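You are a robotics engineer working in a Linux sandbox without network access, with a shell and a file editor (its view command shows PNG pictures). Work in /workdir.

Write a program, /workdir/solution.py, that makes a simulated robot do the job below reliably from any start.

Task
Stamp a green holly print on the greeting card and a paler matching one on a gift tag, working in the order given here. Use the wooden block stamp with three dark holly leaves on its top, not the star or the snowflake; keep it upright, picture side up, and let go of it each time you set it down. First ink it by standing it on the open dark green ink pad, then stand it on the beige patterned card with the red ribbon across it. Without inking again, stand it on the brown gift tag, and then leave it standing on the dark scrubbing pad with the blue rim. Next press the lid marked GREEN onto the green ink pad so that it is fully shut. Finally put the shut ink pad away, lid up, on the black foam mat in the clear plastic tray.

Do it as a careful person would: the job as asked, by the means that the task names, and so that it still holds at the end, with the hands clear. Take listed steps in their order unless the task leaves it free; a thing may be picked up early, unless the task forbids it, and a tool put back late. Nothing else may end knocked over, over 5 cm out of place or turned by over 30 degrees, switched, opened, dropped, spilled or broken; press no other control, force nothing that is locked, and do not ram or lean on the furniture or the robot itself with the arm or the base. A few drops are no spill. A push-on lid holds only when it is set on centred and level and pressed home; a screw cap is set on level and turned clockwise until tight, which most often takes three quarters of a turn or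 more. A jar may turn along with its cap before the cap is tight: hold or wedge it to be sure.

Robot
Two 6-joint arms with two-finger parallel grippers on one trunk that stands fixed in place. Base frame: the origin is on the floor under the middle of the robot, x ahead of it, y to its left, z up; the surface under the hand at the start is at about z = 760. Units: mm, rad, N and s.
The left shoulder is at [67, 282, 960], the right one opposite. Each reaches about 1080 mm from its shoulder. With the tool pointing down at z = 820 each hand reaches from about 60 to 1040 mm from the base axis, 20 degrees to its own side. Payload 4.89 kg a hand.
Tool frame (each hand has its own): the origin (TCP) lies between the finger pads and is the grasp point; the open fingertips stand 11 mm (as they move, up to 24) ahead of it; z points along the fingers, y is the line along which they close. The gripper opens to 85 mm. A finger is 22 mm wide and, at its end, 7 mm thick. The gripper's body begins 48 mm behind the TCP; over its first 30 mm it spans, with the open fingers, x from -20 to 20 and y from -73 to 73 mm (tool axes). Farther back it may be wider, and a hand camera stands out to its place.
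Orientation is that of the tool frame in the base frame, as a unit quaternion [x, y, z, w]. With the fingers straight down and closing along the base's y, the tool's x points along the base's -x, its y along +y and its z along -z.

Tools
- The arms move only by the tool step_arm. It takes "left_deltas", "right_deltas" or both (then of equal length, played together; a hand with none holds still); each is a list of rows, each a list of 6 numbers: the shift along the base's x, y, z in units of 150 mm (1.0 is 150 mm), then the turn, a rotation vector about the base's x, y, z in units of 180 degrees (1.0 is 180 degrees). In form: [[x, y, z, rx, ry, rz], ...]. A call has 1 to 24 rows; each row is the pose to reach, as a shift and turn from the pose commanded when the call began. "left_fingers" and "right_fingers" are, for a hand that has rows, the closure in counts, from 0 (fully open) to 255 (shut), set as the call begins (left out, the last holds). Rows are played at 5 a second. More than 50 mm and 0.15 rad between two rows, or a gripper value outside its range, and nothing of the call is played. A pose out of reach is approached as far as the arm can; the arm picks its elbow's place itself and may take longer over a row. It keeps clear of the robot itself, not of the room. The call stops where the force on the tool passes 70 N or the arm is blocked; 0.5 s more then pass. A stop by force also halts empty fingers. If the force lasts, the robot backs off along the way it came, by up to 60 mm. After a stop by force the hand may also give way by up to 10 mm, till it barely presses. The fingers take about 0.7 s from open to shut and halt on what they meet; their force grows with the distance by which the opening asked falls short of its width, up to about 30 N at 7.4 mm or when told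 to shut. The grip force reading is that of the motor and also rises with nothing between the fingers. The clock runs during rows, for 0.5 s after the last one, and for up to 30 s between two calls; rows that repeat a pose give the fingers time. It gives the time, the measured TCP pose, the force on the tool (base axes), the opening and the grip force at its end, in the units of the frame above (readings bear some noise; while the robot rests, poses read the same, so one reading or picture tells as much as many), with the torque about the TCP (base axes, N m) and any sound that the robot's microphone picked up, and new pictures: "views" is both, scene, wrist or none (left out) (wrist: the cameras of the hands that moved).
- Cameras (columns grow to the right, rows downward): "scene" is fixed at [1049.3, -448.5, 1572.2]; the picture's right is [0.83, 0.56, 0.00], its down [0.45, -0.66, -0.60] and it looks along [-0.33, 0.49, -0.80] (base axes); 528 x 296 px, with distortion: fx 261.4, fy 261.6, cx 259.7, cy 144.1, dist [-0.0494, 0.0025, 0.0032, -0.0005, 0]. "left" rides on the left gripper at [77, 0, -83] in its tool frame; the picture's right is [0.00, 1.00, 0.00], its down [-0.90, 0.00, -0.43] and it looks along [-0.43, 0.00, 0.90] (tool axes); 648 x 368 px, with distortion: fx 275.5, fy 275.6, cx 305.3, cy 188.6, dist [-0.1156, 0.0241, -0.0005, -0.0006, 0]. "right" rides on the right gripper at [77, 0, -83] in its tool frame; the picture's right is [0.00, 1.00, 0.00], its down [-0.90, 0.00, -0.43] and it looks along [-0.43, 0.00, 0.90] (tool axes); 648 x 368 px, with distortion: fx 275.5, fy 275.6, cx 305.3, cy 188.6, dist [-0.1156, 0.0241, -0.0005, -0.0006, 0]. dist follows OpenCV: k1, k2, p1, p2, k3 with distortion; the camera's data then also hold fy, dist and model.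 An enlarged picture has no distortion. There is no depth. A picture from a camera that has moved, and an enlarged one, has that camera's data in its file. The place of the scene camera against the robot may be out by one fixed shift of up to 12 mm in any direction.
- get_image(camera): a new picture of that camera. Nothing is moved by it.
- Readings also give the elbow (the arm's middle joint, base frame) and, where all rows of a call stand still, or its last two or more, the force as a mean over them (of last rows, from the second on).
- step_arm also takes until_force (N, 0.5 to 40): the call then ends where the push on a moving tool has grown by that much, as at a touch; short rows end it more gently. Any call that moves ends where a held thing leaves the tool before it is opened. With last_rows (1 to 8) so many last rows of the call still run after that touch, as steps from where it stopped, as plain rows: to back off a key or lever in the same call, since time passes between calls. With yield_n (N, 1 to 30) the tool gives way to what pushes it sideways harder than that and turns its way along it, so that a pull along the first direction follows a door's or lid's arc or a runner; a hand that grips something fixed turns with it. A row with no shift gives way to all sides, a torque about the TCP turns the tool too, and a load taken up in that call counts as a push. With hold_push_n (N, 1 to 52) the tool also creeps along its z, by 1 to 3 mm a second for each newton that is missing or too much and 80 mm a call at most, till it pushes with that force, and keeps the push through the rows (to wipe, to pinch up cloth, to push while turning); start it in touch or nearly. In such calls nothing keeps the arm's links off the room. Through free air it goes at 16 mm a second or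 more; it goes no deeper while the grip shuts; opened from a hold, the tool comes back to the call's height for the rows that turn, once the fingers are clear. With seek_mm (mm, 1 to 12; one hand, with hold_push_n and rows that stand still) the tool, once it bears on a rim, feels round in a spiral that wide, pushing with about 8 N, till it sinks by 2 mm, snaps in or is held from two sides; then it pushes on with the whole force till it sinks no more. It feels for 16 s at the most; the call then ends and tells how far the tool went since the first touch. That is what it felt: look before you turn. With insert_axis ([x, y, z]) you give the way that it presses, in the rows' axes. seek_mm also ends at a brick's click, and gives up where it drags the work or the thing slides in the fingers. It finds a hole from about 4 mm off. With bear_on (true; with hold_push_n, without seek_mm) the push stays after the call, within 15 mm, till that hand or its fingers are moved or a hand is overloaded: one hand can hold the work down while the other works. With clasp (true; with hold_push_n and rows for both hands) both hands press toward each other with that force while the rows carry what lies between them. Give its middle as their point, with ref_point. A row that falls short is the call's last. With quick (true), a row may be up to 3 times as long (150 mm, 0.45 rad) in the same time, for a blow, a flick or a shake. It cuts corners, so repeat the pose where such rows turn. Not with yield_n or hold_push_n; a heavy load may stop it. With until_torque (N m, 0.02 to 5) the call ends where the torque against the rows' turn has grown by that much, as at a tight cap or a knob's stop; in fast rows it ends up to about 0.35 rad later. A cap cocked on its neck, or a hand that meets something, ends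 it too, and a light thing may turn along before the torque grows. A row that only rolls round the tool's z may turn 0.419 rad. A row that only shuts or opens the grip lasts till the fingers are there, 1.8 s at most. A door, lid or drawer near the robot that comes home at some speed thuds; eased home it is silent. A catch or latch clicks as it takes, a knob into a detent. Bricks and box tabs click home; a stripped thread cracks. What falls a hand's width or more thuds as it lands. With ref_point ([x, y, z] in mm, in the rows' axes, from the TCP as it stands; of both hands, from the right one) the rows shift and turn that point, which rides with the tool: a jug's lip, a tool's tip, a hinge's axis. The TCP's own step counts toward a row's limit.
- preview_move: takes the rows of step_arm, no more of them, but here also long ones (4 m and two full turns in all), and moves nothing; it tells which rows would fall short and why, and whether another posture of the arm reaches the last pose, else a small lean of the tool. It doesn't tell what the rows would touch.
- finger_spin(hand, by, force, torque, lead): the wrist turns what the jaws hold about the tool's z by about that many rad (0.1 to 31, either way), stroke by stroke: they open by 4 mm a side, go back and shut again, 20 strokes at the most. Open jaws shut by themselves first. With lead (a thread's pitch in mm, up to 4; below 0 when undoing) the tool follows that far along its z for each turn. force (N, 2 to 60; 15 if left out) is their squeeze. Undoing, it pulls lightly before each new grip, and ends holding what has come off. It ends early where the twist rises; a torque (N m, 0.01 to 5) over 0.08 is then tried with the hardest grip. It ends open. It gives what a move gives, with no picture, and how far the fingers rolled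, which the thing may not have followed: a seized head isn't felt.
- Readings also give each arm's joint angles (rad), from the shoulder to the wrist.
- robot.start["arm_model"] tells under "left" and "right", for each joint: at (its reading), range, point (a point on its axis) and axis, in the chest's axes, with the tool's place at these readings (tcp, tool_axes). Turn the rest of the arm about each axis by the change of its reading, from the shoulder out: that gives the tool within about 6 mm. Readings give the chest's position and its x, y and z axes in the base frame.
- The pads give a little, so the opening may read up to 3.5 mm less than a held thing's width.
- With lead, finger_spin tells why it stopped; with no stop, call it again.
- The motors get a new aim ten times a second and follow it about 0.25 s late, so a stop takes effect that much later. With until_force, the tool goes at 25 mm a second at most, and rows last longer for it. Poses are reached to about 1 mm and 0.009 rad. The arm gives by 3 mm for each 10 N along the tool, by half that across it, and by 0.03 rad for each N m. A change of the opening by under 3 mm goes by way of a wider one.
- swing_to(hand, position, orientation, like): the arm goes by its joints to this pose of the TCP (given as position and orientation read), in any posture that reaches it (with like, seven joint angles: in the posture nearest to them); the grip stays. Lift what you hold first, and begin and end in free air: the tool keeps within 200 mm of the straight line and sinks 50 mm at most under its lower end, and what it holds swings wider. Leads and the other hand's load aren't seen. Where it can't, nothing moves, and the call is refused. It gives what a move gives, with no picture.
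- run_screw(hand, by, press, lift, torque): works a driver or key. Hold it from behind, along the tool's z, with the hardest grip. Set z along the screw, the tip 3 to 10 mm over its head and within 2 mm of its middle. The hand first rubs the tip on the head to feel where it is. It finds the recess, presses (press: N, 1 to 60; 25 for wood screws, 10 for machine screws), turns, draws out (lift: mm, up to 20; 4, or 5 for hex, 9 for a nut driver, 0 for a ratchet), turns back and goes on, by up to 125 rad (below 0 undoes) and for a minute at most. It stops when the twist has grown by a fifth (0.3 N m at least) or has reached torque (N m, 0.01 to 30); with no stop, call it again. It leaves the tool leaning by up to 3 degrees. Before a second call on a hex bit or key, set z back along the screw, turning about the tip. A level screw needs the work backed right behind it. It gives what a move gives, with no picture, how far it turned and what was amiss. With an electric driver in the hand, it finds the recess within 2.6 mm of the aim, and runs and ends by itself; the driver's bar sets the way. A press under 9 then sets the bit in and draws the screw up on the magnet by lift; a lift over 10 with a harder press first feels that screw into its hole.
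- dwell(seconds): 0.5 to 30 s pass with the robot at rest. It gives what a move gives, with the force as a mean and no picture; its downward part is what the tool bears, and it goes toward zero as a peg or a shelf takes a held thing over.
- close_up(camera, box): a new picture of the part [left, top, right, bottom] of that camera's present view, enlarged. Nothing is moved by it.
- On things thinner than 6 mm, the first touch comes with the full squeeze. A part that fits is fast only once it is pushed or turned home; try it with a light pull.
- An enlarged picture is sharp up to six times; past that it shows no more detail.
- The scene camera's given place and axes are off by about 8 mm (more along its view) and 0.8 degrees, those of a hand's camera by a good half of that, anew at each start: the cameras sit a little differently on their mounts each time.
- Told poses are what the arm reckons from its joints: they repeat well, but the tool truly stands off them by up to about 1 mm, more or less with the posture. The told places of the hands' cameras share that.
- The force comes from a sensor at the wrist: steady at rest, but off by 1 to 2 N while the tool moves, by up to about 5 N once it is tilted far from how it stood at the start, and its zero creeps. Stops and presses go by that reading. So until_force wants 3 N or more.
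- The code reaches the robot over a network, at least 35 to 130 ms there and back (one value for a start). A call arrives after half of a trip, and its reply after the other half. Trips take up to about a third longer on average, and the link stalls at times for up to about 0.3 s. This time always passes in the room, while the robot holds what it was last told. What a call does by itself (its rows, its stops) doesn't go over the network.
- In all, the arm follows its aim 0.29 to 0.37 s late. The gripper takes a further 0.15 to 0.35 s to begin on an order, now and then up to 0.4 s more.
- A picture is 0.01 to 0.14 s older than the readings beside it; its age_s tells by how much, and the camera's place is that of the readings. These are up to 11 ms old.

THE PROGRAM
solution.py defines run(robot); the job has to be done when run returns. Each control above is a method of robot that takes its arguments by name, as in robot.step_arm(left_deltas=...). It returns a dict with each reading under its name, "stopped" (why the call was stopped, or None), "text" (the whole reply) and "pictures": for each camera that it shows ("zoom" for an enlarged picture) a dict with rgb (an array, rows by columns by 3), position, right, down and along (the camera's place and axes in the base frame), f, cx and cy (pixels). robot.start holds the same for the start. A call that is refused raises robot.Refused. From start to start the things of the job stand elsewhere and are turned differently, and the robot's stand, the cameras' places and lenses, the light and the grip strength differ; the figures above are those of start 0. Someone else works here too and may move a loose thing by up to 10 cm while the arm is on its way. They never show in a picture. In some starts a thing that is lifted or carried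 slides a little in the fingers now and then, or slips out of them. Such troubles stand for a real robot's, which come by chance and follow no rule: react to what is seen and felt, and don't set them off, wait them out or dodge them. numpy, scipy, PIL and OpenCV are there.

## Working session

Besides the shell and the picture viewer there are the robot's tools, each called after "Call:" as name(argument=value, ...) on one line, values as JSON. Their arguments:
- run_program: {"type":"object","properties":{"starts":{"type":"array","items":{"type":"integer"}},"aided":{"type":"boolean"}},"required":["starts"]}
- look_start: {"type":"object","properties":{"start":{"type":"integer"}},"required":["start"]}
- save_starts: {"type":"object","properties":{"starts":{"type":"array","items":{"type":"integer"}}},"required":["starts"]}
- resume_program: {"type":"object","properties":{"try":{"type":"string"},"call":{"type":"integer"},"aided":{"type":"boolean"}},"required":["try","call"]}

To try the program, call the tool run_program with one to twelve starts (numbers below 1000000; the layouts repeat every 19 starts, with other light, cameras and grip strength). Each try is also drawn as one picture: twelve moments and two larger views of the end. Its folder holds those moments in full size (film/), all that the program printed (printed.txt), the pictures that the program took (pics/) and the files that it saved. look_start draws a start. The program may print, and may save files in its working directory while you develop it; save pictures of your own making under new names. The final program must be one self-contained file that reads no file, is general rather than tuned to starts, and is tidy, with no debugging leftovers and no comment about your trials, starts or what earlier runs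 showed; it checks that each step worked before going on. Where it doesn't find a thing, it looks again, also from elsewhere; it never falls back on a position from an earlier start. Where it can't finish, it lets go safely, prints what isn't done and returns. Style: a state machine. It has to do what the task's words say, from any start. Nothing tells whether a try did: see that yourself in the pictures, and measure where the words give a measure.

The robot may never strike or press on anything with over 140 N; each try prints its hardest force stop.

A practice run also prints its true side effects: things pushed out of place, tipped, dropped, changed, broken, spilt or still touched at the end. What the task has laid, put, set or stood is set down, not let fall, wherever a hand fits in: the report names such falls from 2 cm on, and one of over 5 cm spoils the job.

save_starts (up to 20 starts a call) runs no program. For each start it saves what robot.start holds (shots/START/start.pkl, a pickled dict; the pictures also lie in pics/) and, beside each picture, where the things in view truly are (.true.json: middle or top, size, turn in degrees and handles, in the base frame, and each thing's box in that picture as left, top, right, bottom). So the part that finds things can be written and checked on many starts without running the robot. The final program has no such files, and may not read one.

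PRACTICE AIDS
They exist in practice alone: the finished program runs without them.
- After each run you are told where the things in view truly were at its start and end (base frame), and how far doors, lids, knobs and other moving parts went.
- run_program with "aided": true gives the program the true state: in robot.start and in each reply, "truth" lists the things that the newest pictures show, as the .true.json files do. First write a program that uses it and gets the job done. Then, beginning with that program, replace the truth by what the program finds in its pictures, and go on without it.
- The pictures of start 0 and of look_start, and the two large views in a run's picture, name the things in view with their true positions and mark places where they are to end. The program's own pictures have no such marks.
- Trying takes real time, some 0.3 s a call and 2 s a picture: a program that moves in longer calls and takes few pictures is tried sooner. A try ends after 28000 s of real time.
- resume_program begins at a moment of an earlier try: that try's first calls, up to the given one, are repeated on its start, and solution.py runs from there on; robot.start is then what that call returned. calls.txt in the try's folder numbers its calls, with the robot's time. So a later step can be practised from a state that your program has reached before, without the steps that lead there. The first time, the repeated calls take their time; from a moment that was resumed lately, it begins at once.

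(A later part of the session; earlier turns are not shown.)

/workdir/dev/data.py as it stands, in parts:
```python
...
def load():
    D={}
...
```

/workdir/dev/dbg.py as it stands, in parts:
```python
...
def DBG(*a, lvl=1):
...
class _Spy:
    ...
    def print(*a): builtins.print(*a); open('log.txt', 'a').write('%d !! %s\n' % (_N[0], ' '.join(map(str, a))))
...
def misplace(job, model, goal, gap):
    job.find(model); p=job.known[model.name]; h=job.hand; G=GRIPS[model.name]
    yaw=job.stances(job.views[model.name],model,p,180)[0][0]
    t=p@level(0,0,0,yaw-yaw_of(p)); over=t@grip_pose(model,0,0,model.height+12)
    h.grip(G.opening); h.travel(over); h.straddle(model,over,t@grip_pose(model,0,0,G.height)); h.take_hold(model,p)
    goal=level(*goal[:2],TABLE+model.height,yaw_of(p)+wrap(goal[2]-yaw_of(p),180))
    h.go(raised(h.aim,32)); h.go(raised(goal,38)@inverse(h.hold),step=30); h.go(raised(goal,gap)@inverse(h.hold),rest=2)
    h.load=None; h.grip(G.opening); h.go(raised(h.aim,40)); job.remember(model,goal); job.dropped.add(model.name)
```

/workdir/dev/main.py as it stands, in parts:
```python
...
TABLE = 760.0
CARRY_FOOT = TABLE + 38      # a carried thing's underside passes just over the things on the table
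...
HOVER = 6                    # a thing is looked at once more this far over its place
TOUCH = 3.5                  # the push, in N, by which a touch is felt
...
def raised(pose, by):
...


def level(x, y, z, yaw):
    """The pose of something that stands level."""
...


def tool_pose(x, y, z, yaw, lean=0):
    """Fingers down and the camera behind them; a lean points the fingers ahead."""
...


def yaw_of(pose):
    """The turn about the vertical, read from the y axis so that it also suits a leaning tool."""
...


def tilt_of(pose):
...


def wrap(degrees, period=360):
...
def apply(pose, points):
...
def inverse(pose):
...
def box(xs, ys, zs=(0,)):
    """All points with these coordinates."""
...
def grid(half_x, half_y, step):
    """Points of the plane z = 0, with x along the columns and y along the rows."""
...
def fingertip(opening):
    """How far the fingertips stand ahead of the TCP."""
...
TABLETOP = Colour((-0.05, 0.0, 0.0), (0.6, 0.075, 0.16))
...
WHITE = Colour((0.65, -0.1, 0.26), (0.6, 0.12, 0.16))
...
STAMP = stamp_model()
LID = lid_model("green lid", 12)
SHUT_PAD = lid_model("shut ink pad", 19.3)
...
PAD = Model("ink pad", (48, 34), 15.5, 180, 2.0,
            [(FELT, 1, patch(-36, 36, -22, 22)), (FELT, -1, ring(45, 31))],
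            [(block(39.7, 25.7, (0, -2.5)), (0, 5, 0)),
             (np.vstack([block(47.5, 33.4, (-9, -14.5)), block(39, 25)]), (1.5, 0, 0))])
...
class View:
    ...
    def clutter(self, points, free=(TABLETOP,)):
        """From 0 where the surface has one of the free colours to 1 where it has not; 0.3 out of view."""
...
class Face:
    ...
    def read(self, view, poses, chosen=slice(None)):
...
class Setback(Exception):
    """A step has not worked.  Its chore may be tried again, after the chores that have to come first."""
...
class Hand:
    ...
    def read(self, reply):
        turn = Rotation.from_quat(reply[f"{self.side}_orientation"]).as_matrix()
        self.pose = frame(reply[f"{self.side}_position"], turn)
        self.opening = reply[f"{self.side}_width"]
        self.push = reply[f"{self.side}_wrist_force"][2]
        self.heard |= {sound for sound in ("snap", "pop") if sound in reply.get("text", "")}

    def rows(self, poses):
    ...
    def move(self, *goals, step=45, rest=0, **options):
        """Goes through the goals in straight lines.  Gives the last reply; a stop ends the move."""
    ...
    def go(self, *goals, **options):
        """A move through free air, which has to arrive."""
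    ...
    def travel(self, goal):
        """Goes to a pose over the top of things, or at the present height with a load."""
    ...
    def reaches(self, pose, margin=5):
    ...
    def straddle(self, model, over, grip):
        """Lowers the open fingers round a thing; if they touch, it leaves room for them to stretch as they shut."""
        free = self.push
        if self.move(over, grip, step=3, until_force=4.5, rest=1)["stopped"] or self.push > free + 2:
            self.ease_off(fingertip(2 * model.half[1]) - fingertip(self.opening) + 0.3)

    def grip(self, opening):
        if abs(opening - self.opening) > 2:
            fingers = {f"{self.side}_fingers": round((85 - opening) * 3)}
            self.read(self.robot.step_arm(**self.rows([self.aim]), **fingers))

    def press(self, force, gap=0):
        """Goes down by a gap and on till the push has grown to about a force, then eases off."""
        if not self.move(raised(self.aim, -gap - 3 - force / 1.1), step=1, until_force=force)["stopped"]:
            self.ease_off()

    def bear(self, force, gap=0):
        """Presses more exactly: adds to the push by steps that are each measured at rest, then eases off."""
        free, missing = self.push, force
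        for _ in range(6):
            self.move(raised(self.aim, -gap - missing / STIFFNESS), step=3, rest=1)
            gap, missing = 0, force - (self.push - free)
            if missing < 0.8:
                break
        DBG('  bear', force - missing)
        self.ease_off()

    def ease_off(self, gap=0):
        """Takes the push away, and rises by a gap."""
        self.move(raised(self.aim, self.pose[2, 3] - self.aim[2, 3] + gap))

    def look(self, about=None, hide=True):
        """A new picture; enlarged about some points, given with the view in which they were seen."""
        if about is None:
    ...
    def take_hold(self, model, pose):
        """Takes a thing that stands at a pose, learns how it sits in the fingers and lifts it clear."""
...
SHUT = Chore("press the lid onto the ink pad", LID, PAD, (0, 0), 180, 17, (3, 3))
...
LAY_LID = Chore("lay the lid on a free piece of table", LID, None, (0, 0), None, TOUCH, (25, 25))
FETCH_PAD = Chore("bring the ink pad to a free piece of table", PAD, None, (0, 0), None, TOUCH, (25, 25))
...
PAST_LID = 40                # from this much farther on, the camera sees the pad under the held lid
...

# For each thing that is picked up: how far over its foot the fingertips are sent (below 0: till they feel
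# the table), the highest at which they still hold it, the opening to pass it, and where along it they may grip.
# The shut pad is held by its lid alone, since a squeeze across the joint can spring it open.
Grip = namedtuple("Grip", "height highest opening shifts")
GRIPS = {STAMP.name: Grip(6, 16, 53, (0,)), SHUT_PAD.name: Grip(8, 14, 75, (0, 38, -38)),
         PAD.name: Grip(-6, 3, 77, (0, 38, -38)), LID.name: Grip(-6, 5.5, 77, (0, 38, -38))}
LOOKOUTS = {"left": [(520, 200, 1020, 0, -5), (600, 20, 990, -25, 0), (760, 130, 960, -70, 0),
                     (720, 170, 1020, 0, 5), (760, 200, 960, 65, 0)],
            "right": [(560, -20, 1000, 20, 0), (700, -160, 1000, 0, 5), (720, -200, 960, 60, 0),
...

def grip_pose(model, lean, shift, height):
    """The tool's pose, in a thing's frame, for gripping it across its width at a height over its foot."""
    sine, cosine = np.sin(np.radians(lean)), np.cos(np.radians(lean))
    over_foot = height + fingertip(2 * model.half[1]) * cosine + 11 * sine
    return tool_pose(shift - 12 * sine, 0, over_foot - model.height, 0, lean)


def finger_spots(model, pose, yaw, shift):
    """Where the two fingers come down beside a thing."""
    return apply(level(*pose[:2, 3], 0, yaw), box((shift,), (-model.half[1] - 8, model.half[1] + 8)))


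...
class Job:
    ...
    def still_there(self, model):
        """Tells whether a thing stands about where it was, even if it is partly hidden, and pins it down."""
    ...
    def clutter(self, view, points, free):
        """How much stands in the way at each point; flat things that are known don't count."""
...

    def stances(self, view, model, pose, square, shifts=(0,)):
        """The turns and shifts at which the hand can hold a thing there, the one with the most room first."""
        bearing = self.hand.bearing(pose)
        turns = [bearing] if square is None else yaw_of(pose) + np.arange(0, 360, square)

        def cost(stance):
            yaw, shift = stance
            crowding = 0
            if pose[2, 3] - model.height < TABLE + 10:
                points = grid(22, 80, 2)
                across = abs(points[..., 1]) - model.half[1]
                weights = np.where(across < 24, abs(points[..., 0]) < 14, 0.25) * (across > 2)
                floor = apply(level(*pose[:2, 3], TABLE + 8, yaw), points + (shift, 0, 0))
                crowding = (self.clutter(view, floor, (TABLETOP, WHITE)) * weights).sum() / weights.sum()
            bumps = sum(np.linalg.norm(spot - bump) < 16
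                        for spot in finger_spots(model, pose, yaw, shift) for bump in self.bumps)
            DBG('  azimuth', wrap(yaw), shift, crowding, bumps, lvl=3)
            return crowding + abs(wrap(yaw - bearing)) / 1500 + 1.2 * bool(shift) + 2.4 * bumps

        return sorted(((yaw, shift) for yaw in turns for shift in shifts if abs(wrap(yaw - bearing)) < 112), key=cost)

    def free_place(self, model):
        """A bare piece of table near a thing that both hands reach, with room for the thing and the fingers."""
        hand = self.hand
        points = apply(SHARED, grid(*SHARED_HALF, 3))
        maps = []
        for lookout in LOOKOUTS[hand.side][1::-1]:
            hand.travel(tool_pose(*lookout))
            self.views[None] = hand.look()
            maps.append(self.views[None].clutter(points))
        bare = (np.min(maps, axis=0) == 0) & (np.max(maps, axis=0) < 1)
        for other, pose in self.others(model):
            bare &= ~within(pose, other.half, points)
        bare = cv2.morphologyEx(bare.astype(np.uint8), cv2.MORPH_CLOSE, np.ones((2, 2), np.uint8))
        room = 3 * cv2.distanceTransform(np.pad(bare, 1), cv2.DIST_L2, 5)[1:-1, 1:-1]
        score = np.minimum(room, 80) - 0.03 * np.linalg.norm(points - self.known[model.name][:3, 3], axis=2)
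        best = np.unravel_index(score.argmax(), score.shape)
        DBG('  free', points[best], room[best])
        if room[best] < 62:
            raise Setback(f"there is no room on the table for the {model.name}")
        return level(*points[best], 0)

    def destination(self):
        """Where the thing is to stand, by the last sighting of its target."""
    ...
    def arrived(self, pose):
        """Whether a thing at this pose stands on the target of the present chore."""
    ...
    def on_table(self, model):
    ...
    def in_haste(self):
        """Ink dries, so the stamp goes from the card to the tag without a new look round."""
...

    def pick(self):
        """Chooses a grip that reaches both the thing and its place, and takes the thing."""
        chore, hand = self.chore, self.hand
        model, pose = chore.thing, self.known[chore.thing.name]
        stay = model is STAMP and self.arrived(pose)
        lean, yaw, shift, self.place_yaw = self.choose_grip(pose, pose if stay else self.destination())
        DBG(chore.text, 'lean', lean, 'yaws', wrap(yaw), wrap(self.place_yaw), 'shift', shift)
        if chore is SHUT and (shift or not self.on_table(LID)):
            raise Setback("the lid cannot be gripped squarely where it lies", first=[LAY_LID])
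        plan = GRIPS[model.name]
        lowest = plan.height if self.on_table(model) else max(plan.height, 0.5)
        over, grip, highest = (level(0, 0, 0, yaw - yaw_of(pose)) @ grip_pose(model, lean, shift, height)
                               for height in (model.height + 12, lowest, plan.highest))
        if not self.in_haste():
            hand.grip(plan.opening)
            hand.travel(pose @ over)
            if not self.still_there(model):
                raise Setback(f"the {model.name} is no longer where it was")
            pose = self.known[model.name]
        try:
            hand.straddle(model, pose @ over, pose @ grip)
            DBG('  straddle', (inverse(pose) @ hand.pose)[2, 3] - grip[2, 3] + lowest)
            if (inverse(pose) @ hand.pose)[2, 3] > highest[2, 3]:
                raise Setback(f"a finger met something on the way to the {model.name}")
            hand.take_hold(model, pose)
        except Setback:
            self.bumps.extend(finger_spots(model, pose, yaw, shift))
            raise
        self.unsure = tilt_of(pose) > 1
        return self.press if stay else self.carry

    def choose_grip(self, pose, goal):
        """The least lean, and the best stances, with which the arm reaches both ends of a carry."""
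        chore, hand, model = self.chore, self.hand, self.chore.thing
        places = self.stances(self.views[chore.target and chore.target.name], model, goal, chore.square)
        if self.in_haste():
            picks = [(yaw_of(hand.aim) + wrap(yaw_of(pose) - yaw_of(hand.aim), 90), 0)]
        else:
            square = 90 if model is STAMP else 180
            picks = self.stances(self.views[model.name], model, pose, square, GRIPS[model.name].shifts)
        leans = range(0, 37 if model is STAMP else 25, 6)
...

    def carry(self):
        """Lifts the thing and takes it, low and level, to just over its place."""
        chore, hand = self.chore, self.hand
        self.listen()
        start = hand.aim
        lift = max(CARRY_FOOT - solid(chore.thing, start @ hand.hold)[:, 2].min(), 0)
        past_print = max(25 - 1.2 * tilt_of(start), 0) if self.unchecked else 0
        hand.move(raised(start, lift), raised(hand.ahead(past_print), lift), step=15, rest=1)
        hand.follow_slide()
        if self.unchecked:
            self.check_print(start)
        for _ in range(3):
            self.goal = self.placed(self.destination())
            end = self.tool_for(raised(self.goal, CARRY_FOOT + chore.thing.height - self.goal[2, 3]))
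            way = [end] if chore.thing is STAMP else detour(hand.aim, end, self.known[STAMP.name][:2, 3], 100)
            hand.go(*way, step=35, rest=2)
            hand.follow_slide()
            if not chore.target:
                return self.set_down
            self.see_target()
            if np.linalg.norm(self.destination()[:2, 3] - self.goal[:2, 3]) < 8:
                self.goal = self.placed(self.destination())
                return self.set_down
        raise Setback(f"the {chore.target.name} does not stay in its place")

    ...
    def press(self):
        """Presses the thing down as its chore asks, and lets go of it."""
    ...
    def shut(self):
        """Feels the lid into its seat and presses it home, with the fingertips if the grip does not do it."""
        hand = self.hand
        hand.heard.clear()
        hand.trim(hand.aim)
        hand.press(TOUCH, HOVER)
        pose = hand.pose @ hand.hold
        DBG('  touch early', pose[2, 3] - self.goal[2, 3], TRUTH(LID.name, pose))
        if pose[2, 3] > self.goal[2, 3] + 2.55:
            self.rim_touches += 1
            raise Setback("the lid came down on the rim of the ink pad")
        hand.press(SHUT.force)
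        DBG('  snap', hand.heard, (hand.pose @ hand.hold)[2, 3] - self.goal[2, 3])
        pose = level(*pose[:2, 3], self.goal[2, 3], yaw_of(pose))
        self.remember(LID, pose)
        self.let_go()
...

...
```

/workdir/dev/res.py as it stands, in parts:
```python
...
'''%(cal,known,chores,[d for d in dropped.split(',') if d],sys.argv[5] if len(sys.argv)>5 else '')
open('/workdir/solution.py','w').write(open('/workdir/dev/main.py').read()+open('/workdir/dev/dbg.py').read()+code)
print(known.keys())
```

View /workdir/runs/040_start57/film.png

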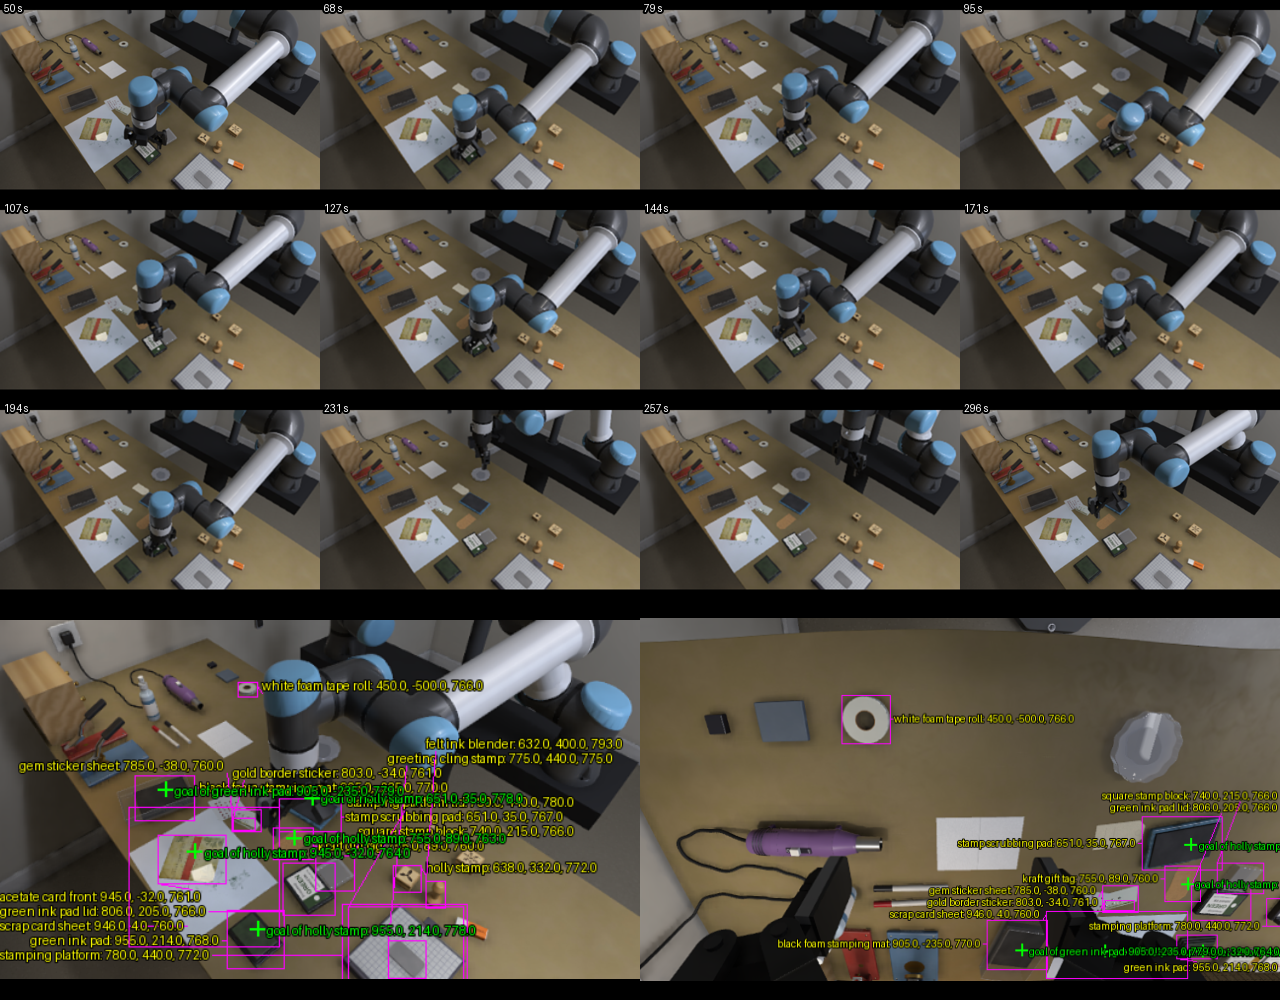

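```bash
cd /workdir; cp dev/main.py dev/main_v4.py; python3 - <<'E'
import re
p='dev/main.py'; s=open(p).read()
def rep(a,b,n=1):
    global s
    assert s.count(a)==n,(a,s.count(a))
    s=s.replace(a,b)
rep('''        self.push = reply[f"{self.side}_wrist_force"][2]
''','''        self.push = reply[f"{self.side}_wrist_force"][2]
        self.torque = np.array(reply[f"{self.side}_torque"])
''')
rep('''        """Lowers the open fingers round a thing; if they touch, it leaves room for them to stretch as they shut."""
        free = self.push
        if self.move(over, grip, step=3, until_force=4.5, rest=1)["stopped"] or self.push > free + 2:
            self.ease_off(fingertip(2 * model.half[1]) - fingertip(self.opening) + 0.3)
''','''        """Lowers the open fingers round a thing; if they touch, it leaves room for them to stretch as they shut.

        Gives the direction from the finger that bore more toward the other one.
        """
        push, torque = self.push, self.torque
        stopped = self.move(over, grip, step=3, until_force=4.5, rest=1)["stopped"]
        across = self.pose[:3, 1]
        away = across * np.sign(np.cross(self.torque - torque, (0, 0, 1)) @ across)
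        DBG('  touch side', self.push - push, 100 * (self.torque - torque), away)
        if stopped or self.push > push + 2:
            self.ease_off(fingertip(2 * model.half[1]) - fingertip(self.opening) + 0.3)
        return away

    def tips(self):
        """The lowest point of the fingertips."""
        return apply(self.pose, box((-11, 11), (0,), (fingertip(self.opening),)))[:, 2].min()

    def point_at(self, pose):
        """Brings the shut fingertips to just over the middle of a thing's top."""
        self.go(raised(self.aim, 20))
        self.grip(0)
        shift = pose[:2, 3] - apply(self.pose, (0, 0, fingertip(0)))[:2]
        self.go(level(*shift, pose[2, 3] + HOVER - self.tips(), 0) @ self.aim, rest=1)

    def drag(self, pose, way):
        """Slides a flat thing over the table with the fingertips on its top."""
        self.point_at(pose)
        self.press(TOUCH, HOVER)
        down = raised(self.aim, -3)
        self.move(down, level(*way[:2], 0, 0) @ down, step=4, rest=1)
        self.ease_off(20)
''')
rep('''# For each thing that is picked up: how far over its foot the fingertips are sent (below 0: till they feel
# the table), the highest at which they still hold it, the opening to pass it, and where along it they may grip.
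# The shut pad is held by its lid alone, since a squeeze across the joint can spring it open.
Grip = namedtuple("Grip", "height highest opening shifts")
GRIPS = {STAMP.name: Grip(6, 16, 53, (0,)), SHUT_PAD.name: Grip(8, 14, 75, (0, 38, -38)),
         PAD.name: Grip(-6, 3, 77, (0, 38, -38)), LID.name: Grip(-6, 5.5, 77, (0, 38, -38))}
''','''# For each thing that is picked up: how far over its foot the fingertips are sent (below 0: till they feel
# the table), the highest at which they still hold it, and the opening to pass it.
# The shut pad is held by its lid alone, since a squeeze across the joint can spring it open.
Grip = namedtuple("Grip", "height highest opening")
GRIPS = {STAMP.name: Grip(6, 16, 53), SHUT_PAD.name: Grip(8, 14, 75),
         PAD.name: Grip(-6, 3, 77), LID.name: Grip(-6, 5.5, 77)}
FINGER_ROOM = 22             # the gap that a finger needs beside a thing
''')
rep('''def grip_pose(model, lean, shift, height):
    """The tool's pose, in a thing's frame, for gripping it across its width at a height over its foot."""
    sine, cosine = np.sin(np.radians(lean)), np.cos(np.radians(lean))
    over_foot = height + fingertip(2 * model.half[1]) * cosine + 11 * sine
    return tool_pose(shift - 12 * sine, 0, over_foot - model.height, 0, lean)


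def finger_spots(model, pose, yaw, shift):
    """Where the two fingers come down beside a thing."""
    return apply(level(*pose[:2, 3], 0, yaw), box((shift,), (-model.half[1] - 8, model.half[1] + 8)))
''','''def grip_pose(model, lean, height):
    """The tool's pose, in a thing's frame, for gripping it across its width at a height over its foot."""
    sine, cosine = np.sin(np.radians(lean)), np.cos(np.radians(lean))
    over_foot = height + fingertip(2 * model.half[1]) * cosine + 11 * sine
    return tool_pose(-12 * sine, 0, over_foot - model.height, 0, lean)


def finger_spots(model, pose, yaw):
    """Where the two fingers come down beside a thing."""
    return apply(level(*pose[:2, 3], 0, yaw), box((0,), (-model.half[1] - 8, model.half[1] + 8)))
''')
a=s.index('    def stances(self'); b=s.index('    def free_place(self')
s=s[:a]+'''    def stances(self, view, model, pose, square):
        """The turns at which the hand can hold a thing there, the one with the most room first."""
        bearing = self.hand.bearing(pose)
        turns = [bearing] if square is None else yaw_of(pose) + np.arange(0, 360, square)

        def cost(yaw):
            crowding = 0
            if pose[2, 3] - model.height < TABLE + 10:
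                points = grid(22, 80, 2)
                across = abs(points[..., 1]) - model.half[1]
                weights = np.where(across < 24, abs(points[..., 0]) < 14, 0.25) * (across > 2)
                floor = apply(level(*pose[:2, 3], TABLE + 8, yaw), points)
                crowding = (self.clutter(view, floor, (TABLETOP, WHITE)) * weights).sum() / weights.sum()
            bumps = sum(np.linalg.norm(spot - bump) < 16
                        for spot in finger_spots(model, pose, yaw) for bump in self.bumps)
            DBG('  azimuth', wrap(yaw), crowding, bumps, lvl=3)
            return crowding + abs(wrap(yaw - bearing)) / 1500 + 2 * bumps

        return sorted((yaw for yaw in turns if abs(wrap(yaw - bearing)) < 112), key=cost)

'''+s[b:]
a=s.index('    def pick(self'); b=s.index('    def carry(self')
s=s[:a]+'''    def pick(self):
        """Chooses a grip that reaches both the thing and its place, and takes the thing."""
        chore, hand = self.chore, self.hand
        model, pose = chore.thing, self.known[chore.thing.name]
        if chore is SHUT and not self.on_table(LID):
            raise Setback("the lid cannot be gripped squarely where it lies", first=[LAY_LID])
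        stay = model is STAMP and self.arrived(pose)
        lean, yaw, self.place_yaw = self.choose_grip(pose, pose if stay else self.destination())
        DBG(chore.text, 'lean', lean, 'yaws', wrap(yaw), wrap(self.place_yaw))
        plan = GRIPS[model.name]
        lowest = plan.height if self.on_table(model) else max(plan.height, 0.5)
        over, grip, highest = (level(0, 0, 0, yaw - yaw_of(pose)) @ grip_pose(model, lean, height)
                               for height in (model.height + 12, lowest, plan.highest))
        if not self.in_haste():
            hand.grip(plan.opening)
            hand.travel(pose @ over)
            if not self.still_there(model):
                raise Setback(f"the {model.name} is no longer where it was")
            pose = self.known[model.name]
        try:
            away = hand.straddle(model, pose @ over, pose @ grip)
            DBG('  straddle', (inverse(pose) @ hand.pose)[2, 3] - grip[2, 3] + lowest)
            if (inverse(pose) @ hand.pose)[2, 3] > highest[2, 3]:
                hand.go(pose @ over, rest=1)
                if model in (LID, SHUT_PAD) and self.on_table(model) and self.still_there(model):
                    hand.drag(pose, FINGER_ROOM * away)
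                raise Setback(f"a finger met something on the way to the {model.name}")
            hand.take_hold(model, pose)
        except Setback:
            self.bumps.extend(finger_spots(model, pose, yaw))
            raise
        self.unsure = tilt_of(pose) > 1
        return self.press if stay else self.carry

    def choose_grip(self, pose, goal):
        """The least lean, and the best stances, with which the arm reaches both ends of a carry."""
        chore, hand, model = self.chore, self.hand, self.chore.thing
        places = self.stances(self.views[chore.target and chore.target.name], model, goal, chore.square)
        if self.in_haste():
            picks = [yaw_of(hand.aim) + wrap(yaw_of(pose) - yaw_of(hand.aim), 90)]
        else:
            picks = self.stances(self.views[model.name], model, pose, 90 if model is STAMP else 180)
        leans = range(0, 37 if model is STAMP else 25, 6)
        for margin, yaw, place_yaw, lean in itertools.product((12, 2), picks, places, leans):
            ends = [(goal, place_yaw, 0), (pose, yaw, 0)] + [(goal, place_yaw, PAST_LID)] * (chore is SHUT)
            if all(hand.reaches(level(*end[:2, 3], max(end[2, 3] + 22, CARRY_FOOT + model.height), turn)
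                                @ level(ahead, 0, 0, 0) @ grip_pose(model, lean, 6), margin)
                   for end, turn, ahead in ends):
                return lean, yaw, place_yaw
        raise Setback(f"the {model.name} or its place is out of reach", first=[FETCH_PAD] * (chore is SHUT))

'''+s[b:]
rep('''        hand.heard.clear()
        hand.go(raised(hand.aim, 20))
        hand.grip(0)
        hand.go(tool_pose(*pose[:2, 3], pose[2, 3] + fingertip(0) + HOVER, yaw_of(hand.aim)), rest=1)
        hand.press(30, HOVER)
        proud = hand.pose[2, 3] - fingertip(0) - pose[2, 3]
''','''        hand.heard.clear()
        hand.point_at(pose)
        hand.press(30, HOVER)
        proud = hand.tips() - pose[2, 3]
''')
open(p,'w').write(s)
p='dev/dbg.py'; s=open(p).read()
s=s.replace("p,180)[0][0]","p,180)[0]").replace("grip_pose(model,0,0,","grip_pose(model,0,")
open(p,'w').write(s)
E
grep -n "model in (LID" dev/main.py; python3 - <<'E'
import pickle
s=pickle.load(open('/workdir/shots/0/start.pkl','rb')); print([k for k in s if 'torque' in k])
E
```

```text
1079:                if model in (LID, SHUT_PAD) and self.on_table(model) and self.still_there(model):
['left_torque', 'right_torque']
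```

```bash
cd /workdir; python3 dev/res.py 034_start57 29 'SHUT' '' 'job.find(PAD); misplace(job,LID,(740+66.5*0.9877,215-66.5*0.1564,-99),15)'
```

```text
dict_keys(['holly stamp', 'shut ink pad', 'card', 'gift tag', 'scrubbing pad'])
```

Call:
resume_program(try="034_start57", call=29, aided=true)

```text
start 57: the program ran to its end; ended at 172 s after 117 calls; force stops 0; side effects: none; picture: runs/041_start57/film.png
truly, at the start (base frame, mm): holly stamp middle [638.0, 332.0, 772.0], turned -83.0 degrees; green ink pad middle [955.0, 214.0, 768.0], turned -90.0 degrees; acetate card front middle [945.0, -32.0, 761.0], turned -137.0 degrees; kraft gift tag middle [755.0, 89.0, 760.0], turned -88.0 degrees; stamp scrubbing pad middle [651.0, 35.0, 767.0], turned 100.0 degrees; black foam stamping mat middle [905.0, -235.0, 770.0], turned -103.0 degrees; felt ink blender middle [632.0, 400.0, 793.0], turned -90.0 degrees; square stamp block middle [740.0, 215.0, 766.0], turned -99.0 degrees; scalloped stamp block middle [480.0, -100.0, 772.0], turned -90.0 degrees; star stamp middle [500.0, 300.0, 772.0], turned -90.0 degrees; cream gift tag middle [635.0, -90.0, 760.0], turned 7.0 degrees; stamping platform lid middle [780.0, 440.0, 780.0], turned to -0.2 degrees (shut 0.0, open 115.0); greeting cling stamp middle [775.0, 440.0, 775.0], turned -90.0 degrees; snowflake stamp middle [500.0, 400.0, 772.0], turned -90.0 degrees; stamping platform middle [780.0, 440.0, 772.0], turned -90.0 degrees; eraser middle [630.0, 490.0, 766.0], turned -70.0 degrees
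truly, at the end (base frame, mm): holly stamp middle [638.0, 332.0, 772.0], turned -83.0 degrees; green ink pad middle [956.0, 214.0, 768.0], turned -90.0 degrees; acetate card front middle [945.0, -32.0, 761.0], turned -137.0 degrees; kraft gift tag middle [755.0, 89.0, 760.0], turned -88.0 degrees; stamp scrubbing pad middle [651.0, 35.0, 767.0], turned 100.0 degrees; black foam stamping mat middle [905.0, -235.0, 770.0], turned -103.0 degrees; green ink pad lid middle [956.0, 214.0, 773.0], turned -90.0 degrees; gold ink pad lid middle [1010.0, 365.0, 773.0], turned -93.0 degrees; gold ink pad middle [1010.0, 365.0, 768.0], turned -93.0 degrees; square stamp block middle [740.0, 215.0, 766.0], turned -99.0 degrees; scrap card sheet middle [946.0, 4.0, 760.0], turned -92.0 degrees; white foam tape roll middle [450.0, -500.0, 766.0], turned -90.0 degrees; red ink pad lid middle [1015.0, 470.0, 773.0], turned -88.0 degrees; stamping platform lid middle [780.0, 440.0, 780.0], turned to -0.2 degrees (shut 0.0, open 115.0); red ink pad middle [1015.0, 470.0, 768.0], turned -88.0 degrees; greeting cling stamp middle [775.0, 440.0, 775.0], turned -90.0 degrees
truly, parts that move: stamping platform lid turns from 0 (shut) to 115 (open) degrees: -0.2 at the start, -0.2 to -0.2 on the way, -0.2 at the end; heat tool switch slides from 0 (shut) to 8 (open) mm: 0 at the start, 0 to 0 on the way, 0 at the end; stamp cleaner pump slides from 0 (shut) to 6 (open) mm: -0 at the start, -0 to -0 on the way, -0 at the end
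Setback: a finger met something on the way to the green lid
```

```bash
cd /workdir; grep -v "azimuth\|lean?" runs/041_start57/log.txt | cut -c1-150 | sed -n 22,90p
```

```text
30     . l 1 [850.5 209.7 814.0] [0.10 0.00 -0.50] 67.90 
31     . l 2 [806.8 204.5 813.6] [0.20 -0.10 -0.20] 67.90 
32     . l 3 [806.6 204.1 791.3] [0.20 -0.10 0.10] 67.90 
33     . l 1 [806.6 204.1 791.4] [0.10 -0.10 0.20] 76.80 
34     . l 1 [806.8 204.4 830.4] [0.10 -0.10 -0.10] 76.80 
34 begin press the lid onto the ink pad
34 prepare press the lid onto the ink pad
35     . l 1 [806.8 204.1 831.4] [-0.10 -0.20 -0.40] 84.60 
37     . l 13 [821.1 200.5 884.5] [-0.20 -0.20 -0.40] 84.60 
39   spot green lid [805.9 204.5 772.0] -99.42 q 0.82 shown 1.00 dz -0.03 tilt 0.00 err [-0.07 -0.45] -0.4
39 pick press the lid onto the ink pad
47 press the lid onto the ink pad lean 18 yaws -99.42 -89.61
48     . l 1 [821.1 200.5 884.4] [-0.40 -0.20 -0.20] 76.80 
49     . l 13 [807.3 207.9 802.8] [0.00 0.70 0.80] 76.80 
51   still green lid [-0.17 0.20 0.04] q 0.96 shown 1.00 tilt 0.00 err [-0.24 -0.25] -0.4
52     . l 13 [807.7 207.6 788.6] [0.80 0.90 1.60] 77.20 stopped in row 9 (left hand): the force on the tool changed by as much as was asked; the c
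52   touch side 0.80 [-1.00 13.00 -3.00] [0.99 -0.16 -0.01]
53     . l 1 [807.6 207.6 791.7] [-0.10 0.60 0.10] 76.80 
53   straddle 12.40
54     . l 2 [807.3 207.6 802.8] [0.60 0.40 0.20] 76.80 
56   still green lid [0.08 0.01 -0.01] q 0.96 shown 1.00 tilt 0.00 err [-0.15 -0.24] -0.4
57     . l 1 [806.8 207.7 822.7] [-0.20 0.60 -0.40] 76.80 
58     . l 1 [806.9 207.6 823.0] [0.40 0.60 0.00] 0.00 
59     . l 2 [807.7 212.9 804.2] [0.00 0.40 1.00] 0.00 
60     . l 13 [807.1 212.3 797.6] [0.30 0.70 1.20] 0.00 stopped in row 10 (left hand): the force on the tool changed by as much as was asked; the 
61     . l 8 [828.7 208.9 797.1] [-2.50 1.90 8.50] 0.00 
62     . l 1 [829.1 208.3 816.7] [0.20 0.90 0.10] 0.00 
62 !! Setback: a finger met something on the way to the green lid
62 recover press the lid onto the ink pad
64     . l 1 [828.6 208.7 817.2] [0.40 0.70 0.40] 76.80 
65     . l 3 [828.6 208.7 842.0] [0.10 1.00 -0.20] 76.80 
65 begin press the lid onto the ink pad
65 prepare press the lid onto the ink pad
66     . l 1 [828.6 208.6 842.1] [0.50 0.80 -0.20] 84.60 
68     . l 13 [820.2 201.5 884.9] [-0.30 -0.20 -0.10] 84.60 
70   spot green lid [823.1 200.4 772.0] -99.11 q 0.88 shown 1.00 dz 0.05 tilt 0.00 err [-0.94 0.36] -0.1
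70 pick press the lid onto the ink pad
80 press the lid onto the ink pad lean 18 yaws -99.11 -89.61
81     . l 1 [820.2 201.5 884.9] [-0.30 -0.40 -0.20] 76.80 
82     . l 13 [823.3 204.4 803.5] [0.10 0.60 0.60] 76.80 
84   still green lid [-0.13 -0.10 -0.05] q 0.95 shown 1.00 tilt 0.00 err [-1.07 0.26] -0.2
85     . l 13 [823.2 204.1 776.2] [0.00 0.60 1.10] 76.80 stopped in row 13 (left hand): the force on the tool changed by as much as was asked; the 
85   touch side 0.50 [1.00 0.00 2.00] [0.99 -0.16 0.00]
86     . l 1 [823.2 204.2 779.4] [0.40 0.90 0.10] 76.80 
86   straddle 0.10
87     . l 1 [823.2 204.1 779.4] [0.20 0.60 0.10] 67.90 
89   hold green lid q 0.90 vs centred [-0.04 -0.14 -0.01] err [-0.55 0.30] -0.3
90     . l 2 [823.0 204.0 785.4] [0.30 0.70 -0.40] 67.90 
91     . l 1 [823.0 204.0 785.4] [0.30 0.80 -0.20] 67.90 
91 carry press the lid onto the ink pad t=147.2
92     . l 5 [823.2 204.2 817.5] [0.10 0.50 -0.30] 67.90 
93   slide [0.07 0.12 0.09] like 0.99 err [-0.54 0.43 -0.03] tilt 0.1 true 0
95     . l 6 [954.0 217.2 817.6] [-0.20 0.30 -0.10] 67.90 
96   slide [0.07 0.15 0.18] like 0.97 err [-0.09 -0.57 0.02] tilt 0.5 true 0
98     . l 5 [954.7 176.7 817.4] [0.00 0.40 -0.20] 67.90 
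100   still ink pad [0.08 0.66 -0.07] q 0.85 shown 0.31 tilt 0.00 err [-0.36 0.57] 0.3
100 set_down press the lid onto the ink pad
102     . l 6 [954.1 218.5 792.7] [0.10 0.40 0.20] 67.90 
103   slide [0.08 0.14 0.21] like 0.97 err [-0.99 -0.25 0.12] tilt 0.5 true 0
103 shut press the lid onto the ink pad
104     . l 2 [955.2 217.9 792.8] [0.00 0.50 0.30] 67.90 
105     . l 2 [954.3 216.9 792.3] [-0.40 0.80 0.00] 67.90 
106     . l 2 [955.3 218.1 793.1] [0.00 0.20 -0.10] 67.90 
107     . l 13 [955.5 218.2 788.0] [-0.10 0.40 1.30] 67.90 stopped in row 9 (left hand): the force on the tool changed by as much as was asked; the c
107   touch early 1.31 err [-0.64 0.31] 0.2
108     . l 19 [956.1 218.4 786.7] [-0.70 0.70 3.40] 67.90 stopped in row 14 (left hand): the force on the tool changed by as much as was asked; the  
108   snap {'snap'} 0.01
109     . l 1 [955.3 218.0 785.8] [-0.10 0.20 0.20] 77.20 
110     . l 3 [955.3 217.9 805.8] [-0.10 0.50 -0.30] 77.20 
```

```bash
cd /workdir; python3 dev/res.py 034_start57 29 'SHUT,HAND_OVER' '' 'globals()["SHUT"]=SHUT._replace(force=4); job.chores=[SHUT]'
```

```text
dict_keys(['holly stamp', 'green lid', 'ink pad', 'card', 'gift tag', 'scrubbing pad'])
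```

Call:
resume_program(try="034_start57", call=29, aided=true)

```text
start 57: the program ran to its end; ended at 111 s after 61 calls; force stops 0; side effects: none; picture: runs/042_start57/film.png
truly, at the start (base frame, mm): holly stamp middle [638.0, 332.0, 772.0], turned -83.0 degrees; green ink pad middle [955.0, 214.0, 768.0], turned -90.0 degrees; acetate card front middle [945.0, -32.0, 761.0], turned -137.0 degrees; kraft gift tag middle [755.0, 89.0, 760.0], turned -88.0 degrees; stamp scrubbing pad middle [651.0, 35.0, 767.0], turned 100.0 degrees; black foam stamping mat middle [905.0, -235.0, 770.0], turned -103.0 degrees; felt ink blender middle [632.0, 400.0, 793.0], turned -90.0 degrees; square stamp block middle [740.0, 215.0, 766.0], turned -99.0 degrees; scalloped stamp block middle [480.0, -100.0, 772.0], turned -90.0 degrees; star stamp middle [500.0, 300.0, 772.0], turned -90.0 degrees; cream gift tag middle [635.0, -90.0, 760.0], turned 7.0 degrees; stamping platform lid middle [780.0, 440.0, 780.0], turned to -0.2 degrees (shut 0.0, open 115.0); greeting cling stamp middle [775.0, 440.0, 775.0], turned -90.0 degrees; snowflake stamp middle [500.0, 400.0, 772.0], turned -90.0 degrees; stamping platform middle [780.0, 440.0, 772.0], turned -90.0 degrees; eraser middle [630.0, 490.0, 766.0], turned -70.0 degrees
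truly, at the end (base frame, mm): holly stamp middle [638.0, 332.0, 772.0], turned -83.0 degrees; green ink pad middle [955.0, 214.0, 768.0], turned -90.0 degrees; acetate card front middle [945.0, -32.0, 761.0], turned -137.0 degrees; kraft gift tag middle [755.0, 89.0, 760.0], turned -88.0 degrees; stamp scrubbing pad middle [651.0, 35.0, 767.0], turned 100.0 degrees; black foam stamping mat middle [905.0, -235.0, 770.0], turned -103.0 degrees; green ink pad lid middle [955.0, 214.0, 773.0], turned -90.0 degrees; gold ink pad lid middle [1010.0, 365.0, 773.0], turned -93.0 degrees; gold ink pad middle [1010.0, 365.0, 768.0], turned -93.0 degrees; square stamp block middle [740.0, 215.0, 766.0], turned -99.0 degrees; scrap card sheet middle [946.0, 4.0, 760.0], turned -92.0 degrees; white foam tape roll middle [450.0, -500.0, 766.0], turned -90.0 degrees; red ink pad lid middle [1015.0, 470.0, 773.0], turned -88.0 degrees; stamping platform lid middle [780.0, 440.0, 780.0], turned to -0.2 degrees (shut 0.0, open 115.0); red ink pad middle [1015.0, 470.0, 768.0], turned -88.0 degrees; greeting cling stamp middle [775.0, 440.0, 775.0], turned -90.0 degrees
truly, parts that move: stamping platform lid turns from 0 (shut) to 115 (open) degrees: -0.2 at the start, -0.2 to -0.2 on the way, -0.2 at the end
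```

```bash
cd /workdir; grep -v "azimuth\|lean?" runs/042_start57/log.txt | cut -c1-170 | tail -24
```

```text
41 shut press the lid onto the ink pad
42     . l 2 [955.1 218.2 792.3] [0.30 0.80 0.30] 67.90 
43     . l 13 [955.4 218.3 788.0] [0.30 0.00 1.30] 67.90 stopped in row 9 (left hand): the force on the tool changed by as much as was asked; the c
43   touch early 1.62 err [-0.46 0.27] -0.2
44     . l 7 [955.1 218.3 788.0] [0.40 0.60 1.20] 67.90 stopped in row 5 (left hand): the force on the tool changed by as much as was asked; the c
44   snap set() 1.62
45     . l 1 [955.7 217.8 788.0] [0.10 0.50 0.30] 77.20 
46     . l 3 [955.4 217.9 807.2] [0.00 0.60 -0.40] 77.20 
47     . l 1 [955.2 217.9 827.5] [0.10 0.50 -0.60] 77.20 
48     . l 1 [955.3 217.8 827.8] [0.40 0.80 0.10] 0.00 
49     . l 2 [955.8 221.6 810.5] [0.00 0.40 0.50] 0.00 
50     . l 24 [956.2 221.7 804.1] [-3.50 1.50 27.4] 0.00  heard: snap
51     . l 13 [957.1 222.2 803.8] [-7.80 -0.10 48.4] 0.00 
52     . l 1 [955.3 222.1 804.8] [0.40 0.40 2.30] 0.00 
52   top press {'snap'} -0.37
53     . l 1 [955.0 222.1 823.1] [0.10 0.80 -0.50] 0.00 
54     . l 1 [955.0 222.0 823.6] [0.30 0.40 0.00] 77.60 
54 check press the lid onto the ink pad
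56   still shut ink pad [-1.02 -0.23 -0.37] q 0.75 shown 1.00 tilt 0.00 err [-0.48 0.03] 0.4
56 tick_off press the lid onto the ink pad
56 begin []
56 finish []
57     . l 4 [954.9 221.8 853.2] [0.00 0.40 -0.30] 77.60 
60     . l 3 [935.4 225.7 953.8] [0.10 1.10 -0.10] 77.60 
```

```bash
cd /workdir; python3 - <<'E'
p='dev/main.py'; s=open(p).read()
a='''        if not self.move(raised(self.aim, -gap - 3 - force / 1.1), step=1, until_force=force)["stopped"]:
            self.ease_off()
'''
b='''        depth = gap + 3 + force / 1.1
        if not self.move(raised(self.aim, -depth), step=max(1, depth / 23), until_force=force)["stopped"]:
            self.ease_off()
'''
assert a in s; open(p,'w').write(s.replace(a,b))
E
python3 dev/res.py 034_start57 29 'SHUT,HAND_OVER,PUT_AWAY' '' 'P=Hand.press; Q=Job.press_from_above; Hand.press=lambda s,f,g=0: P(s,min(f,4),g); Job.press_from_above=lambda s,p:(setattr(Hand,"press",P),setattr(Job,"press_from_above",Q),True)[2]'
```

```text
dict_keys(['holly stamp', 'green lid', 'ink pad', 'card', 'gift tag', 'scrubbing pad'])
```

Call:
resume_program(try="034_start57", call=29, aided=true)

```text
start 57: the program ran to its end; ended at 334 s after 280 calls; force stops 0; side effects: none; picture: runs/043_start57/film.png
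truly, at the start (base frame, mm): holly stamp middle [638.0, 332.0, 772.0], turned -83.0 degrees; green ink pad middle [955.0, 214.0, 768.0], turned -90.0 degrees; acetate card front middle [945.0, -32.0, 761.0], turned -137.0 degrees; kraft gift tag middle [755.0, 89.0, 760.0], turned -88.0 degrees; stamp scrubbing pad middle [651.0, 35.0, 767.0], turned 100.0 degrees; black foam stamping mat middle [905.0, -235.0, 770.0], turned -103.0 degrees; felt ink blender middle [632.0, 400.0, 793.0], turned -90.0 degrees; square stamp block middle [740.0, 215.0, 766.0], turned -99.0 degrees; scalloped stamp block middle [480.0, -100.0, 772.0], turned -90.0 degrees; star stamp middle [500.0, 300.0, 772.0], turned -90.0 degrees; cream gift tag middle [635.0, -90.0, 760.0], turned 7.0 degrees; stamping platform lid middle [780.0, 440.0, 780.0], turned to -0.2 degrees (shut 0.0, open 115.0); greeting cling stamp middle [775.0, 440.0, 775.0], turned -90.0 degrees; snowflake stamp middle [500.0, 400.0, 772.0], turned -90.0 degrees; stamping platform middle [780.0, 440.0, 772.0], turned -90.0 degrees; eraser middle [630.0, 490.0, 766.0], turned -70.0 degrees
truly, at the end (base frame, mm): holly stamp middle [638.0, 332.0, 772.0], turned -83.0 degrees; green ink pad middle [904.0, -235.0, 784.0], turned -14.0 degrees; acetate card front middle [945.0, -32.0, 761.0], turned -137.0 degrees; kraft gift tag middle [755.0, 89.0, 760.0], turned -88.0 degrees; stamp scrubbing pad middle [651.0, 35.0, 767.0], turned 100.0 degrees; black foam stamping mat middle [905.0, -235.0, 770.0], turned -103.0 degrees; green ink pad lid middle [904.0, -235.0, 789.0], turned -14.0 degrees; clear plastic tray middle [920.0, -238.0, 775.0], turned -104.0 degrees; red pearl sticker middle [816.0, -133.0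, 762.0], turned -90.0 degrees; red pearl sticker middle [818.0, -122.0, 762.0], turned -90.0 degrees; red pearl sticker middle [822.0, -101.0, 762.0], turned -90.0 degrees; pearl sticker sheet middle [799.0, -108.0, 760.0], turned -100.0 degrees; seal press lever middle [952.0, -455.0, 830.0], turned to 24.0 degrees (shut 24.0, open 0.0); red pearl sticker middle [826.0, -80.0, 762.0], turned -90.0 degrees; silver gem sticker middle [805.0, -63.0, 761.0], turned -90.0 degrees; snowflake stamp middle [500.0, 400.0, 772.0], turned -90.0 degrees
truly, parts that move: stamping platform lid turns from 0 (shut) to 115 (open) degrees: -0.2 at the start, -0.2 to -0.2 on the way, -0.2 at the end; heat tool switch slides from 0 (shut) to 8 (open) mm: 0 at the start, 0 to 0 on the way, 0 at the end; stamp cleaner pump slides from 0 (shut) to 6 (open) mm: -0 at the start, -0 to -0 on the way, -0 at the end; seal press lever turns from 24 (shut) to 0 (open) degrees: 24 at the start, 24 to 24 on the way, 24 at the end
Setback: the lid has come off the ink pad
```

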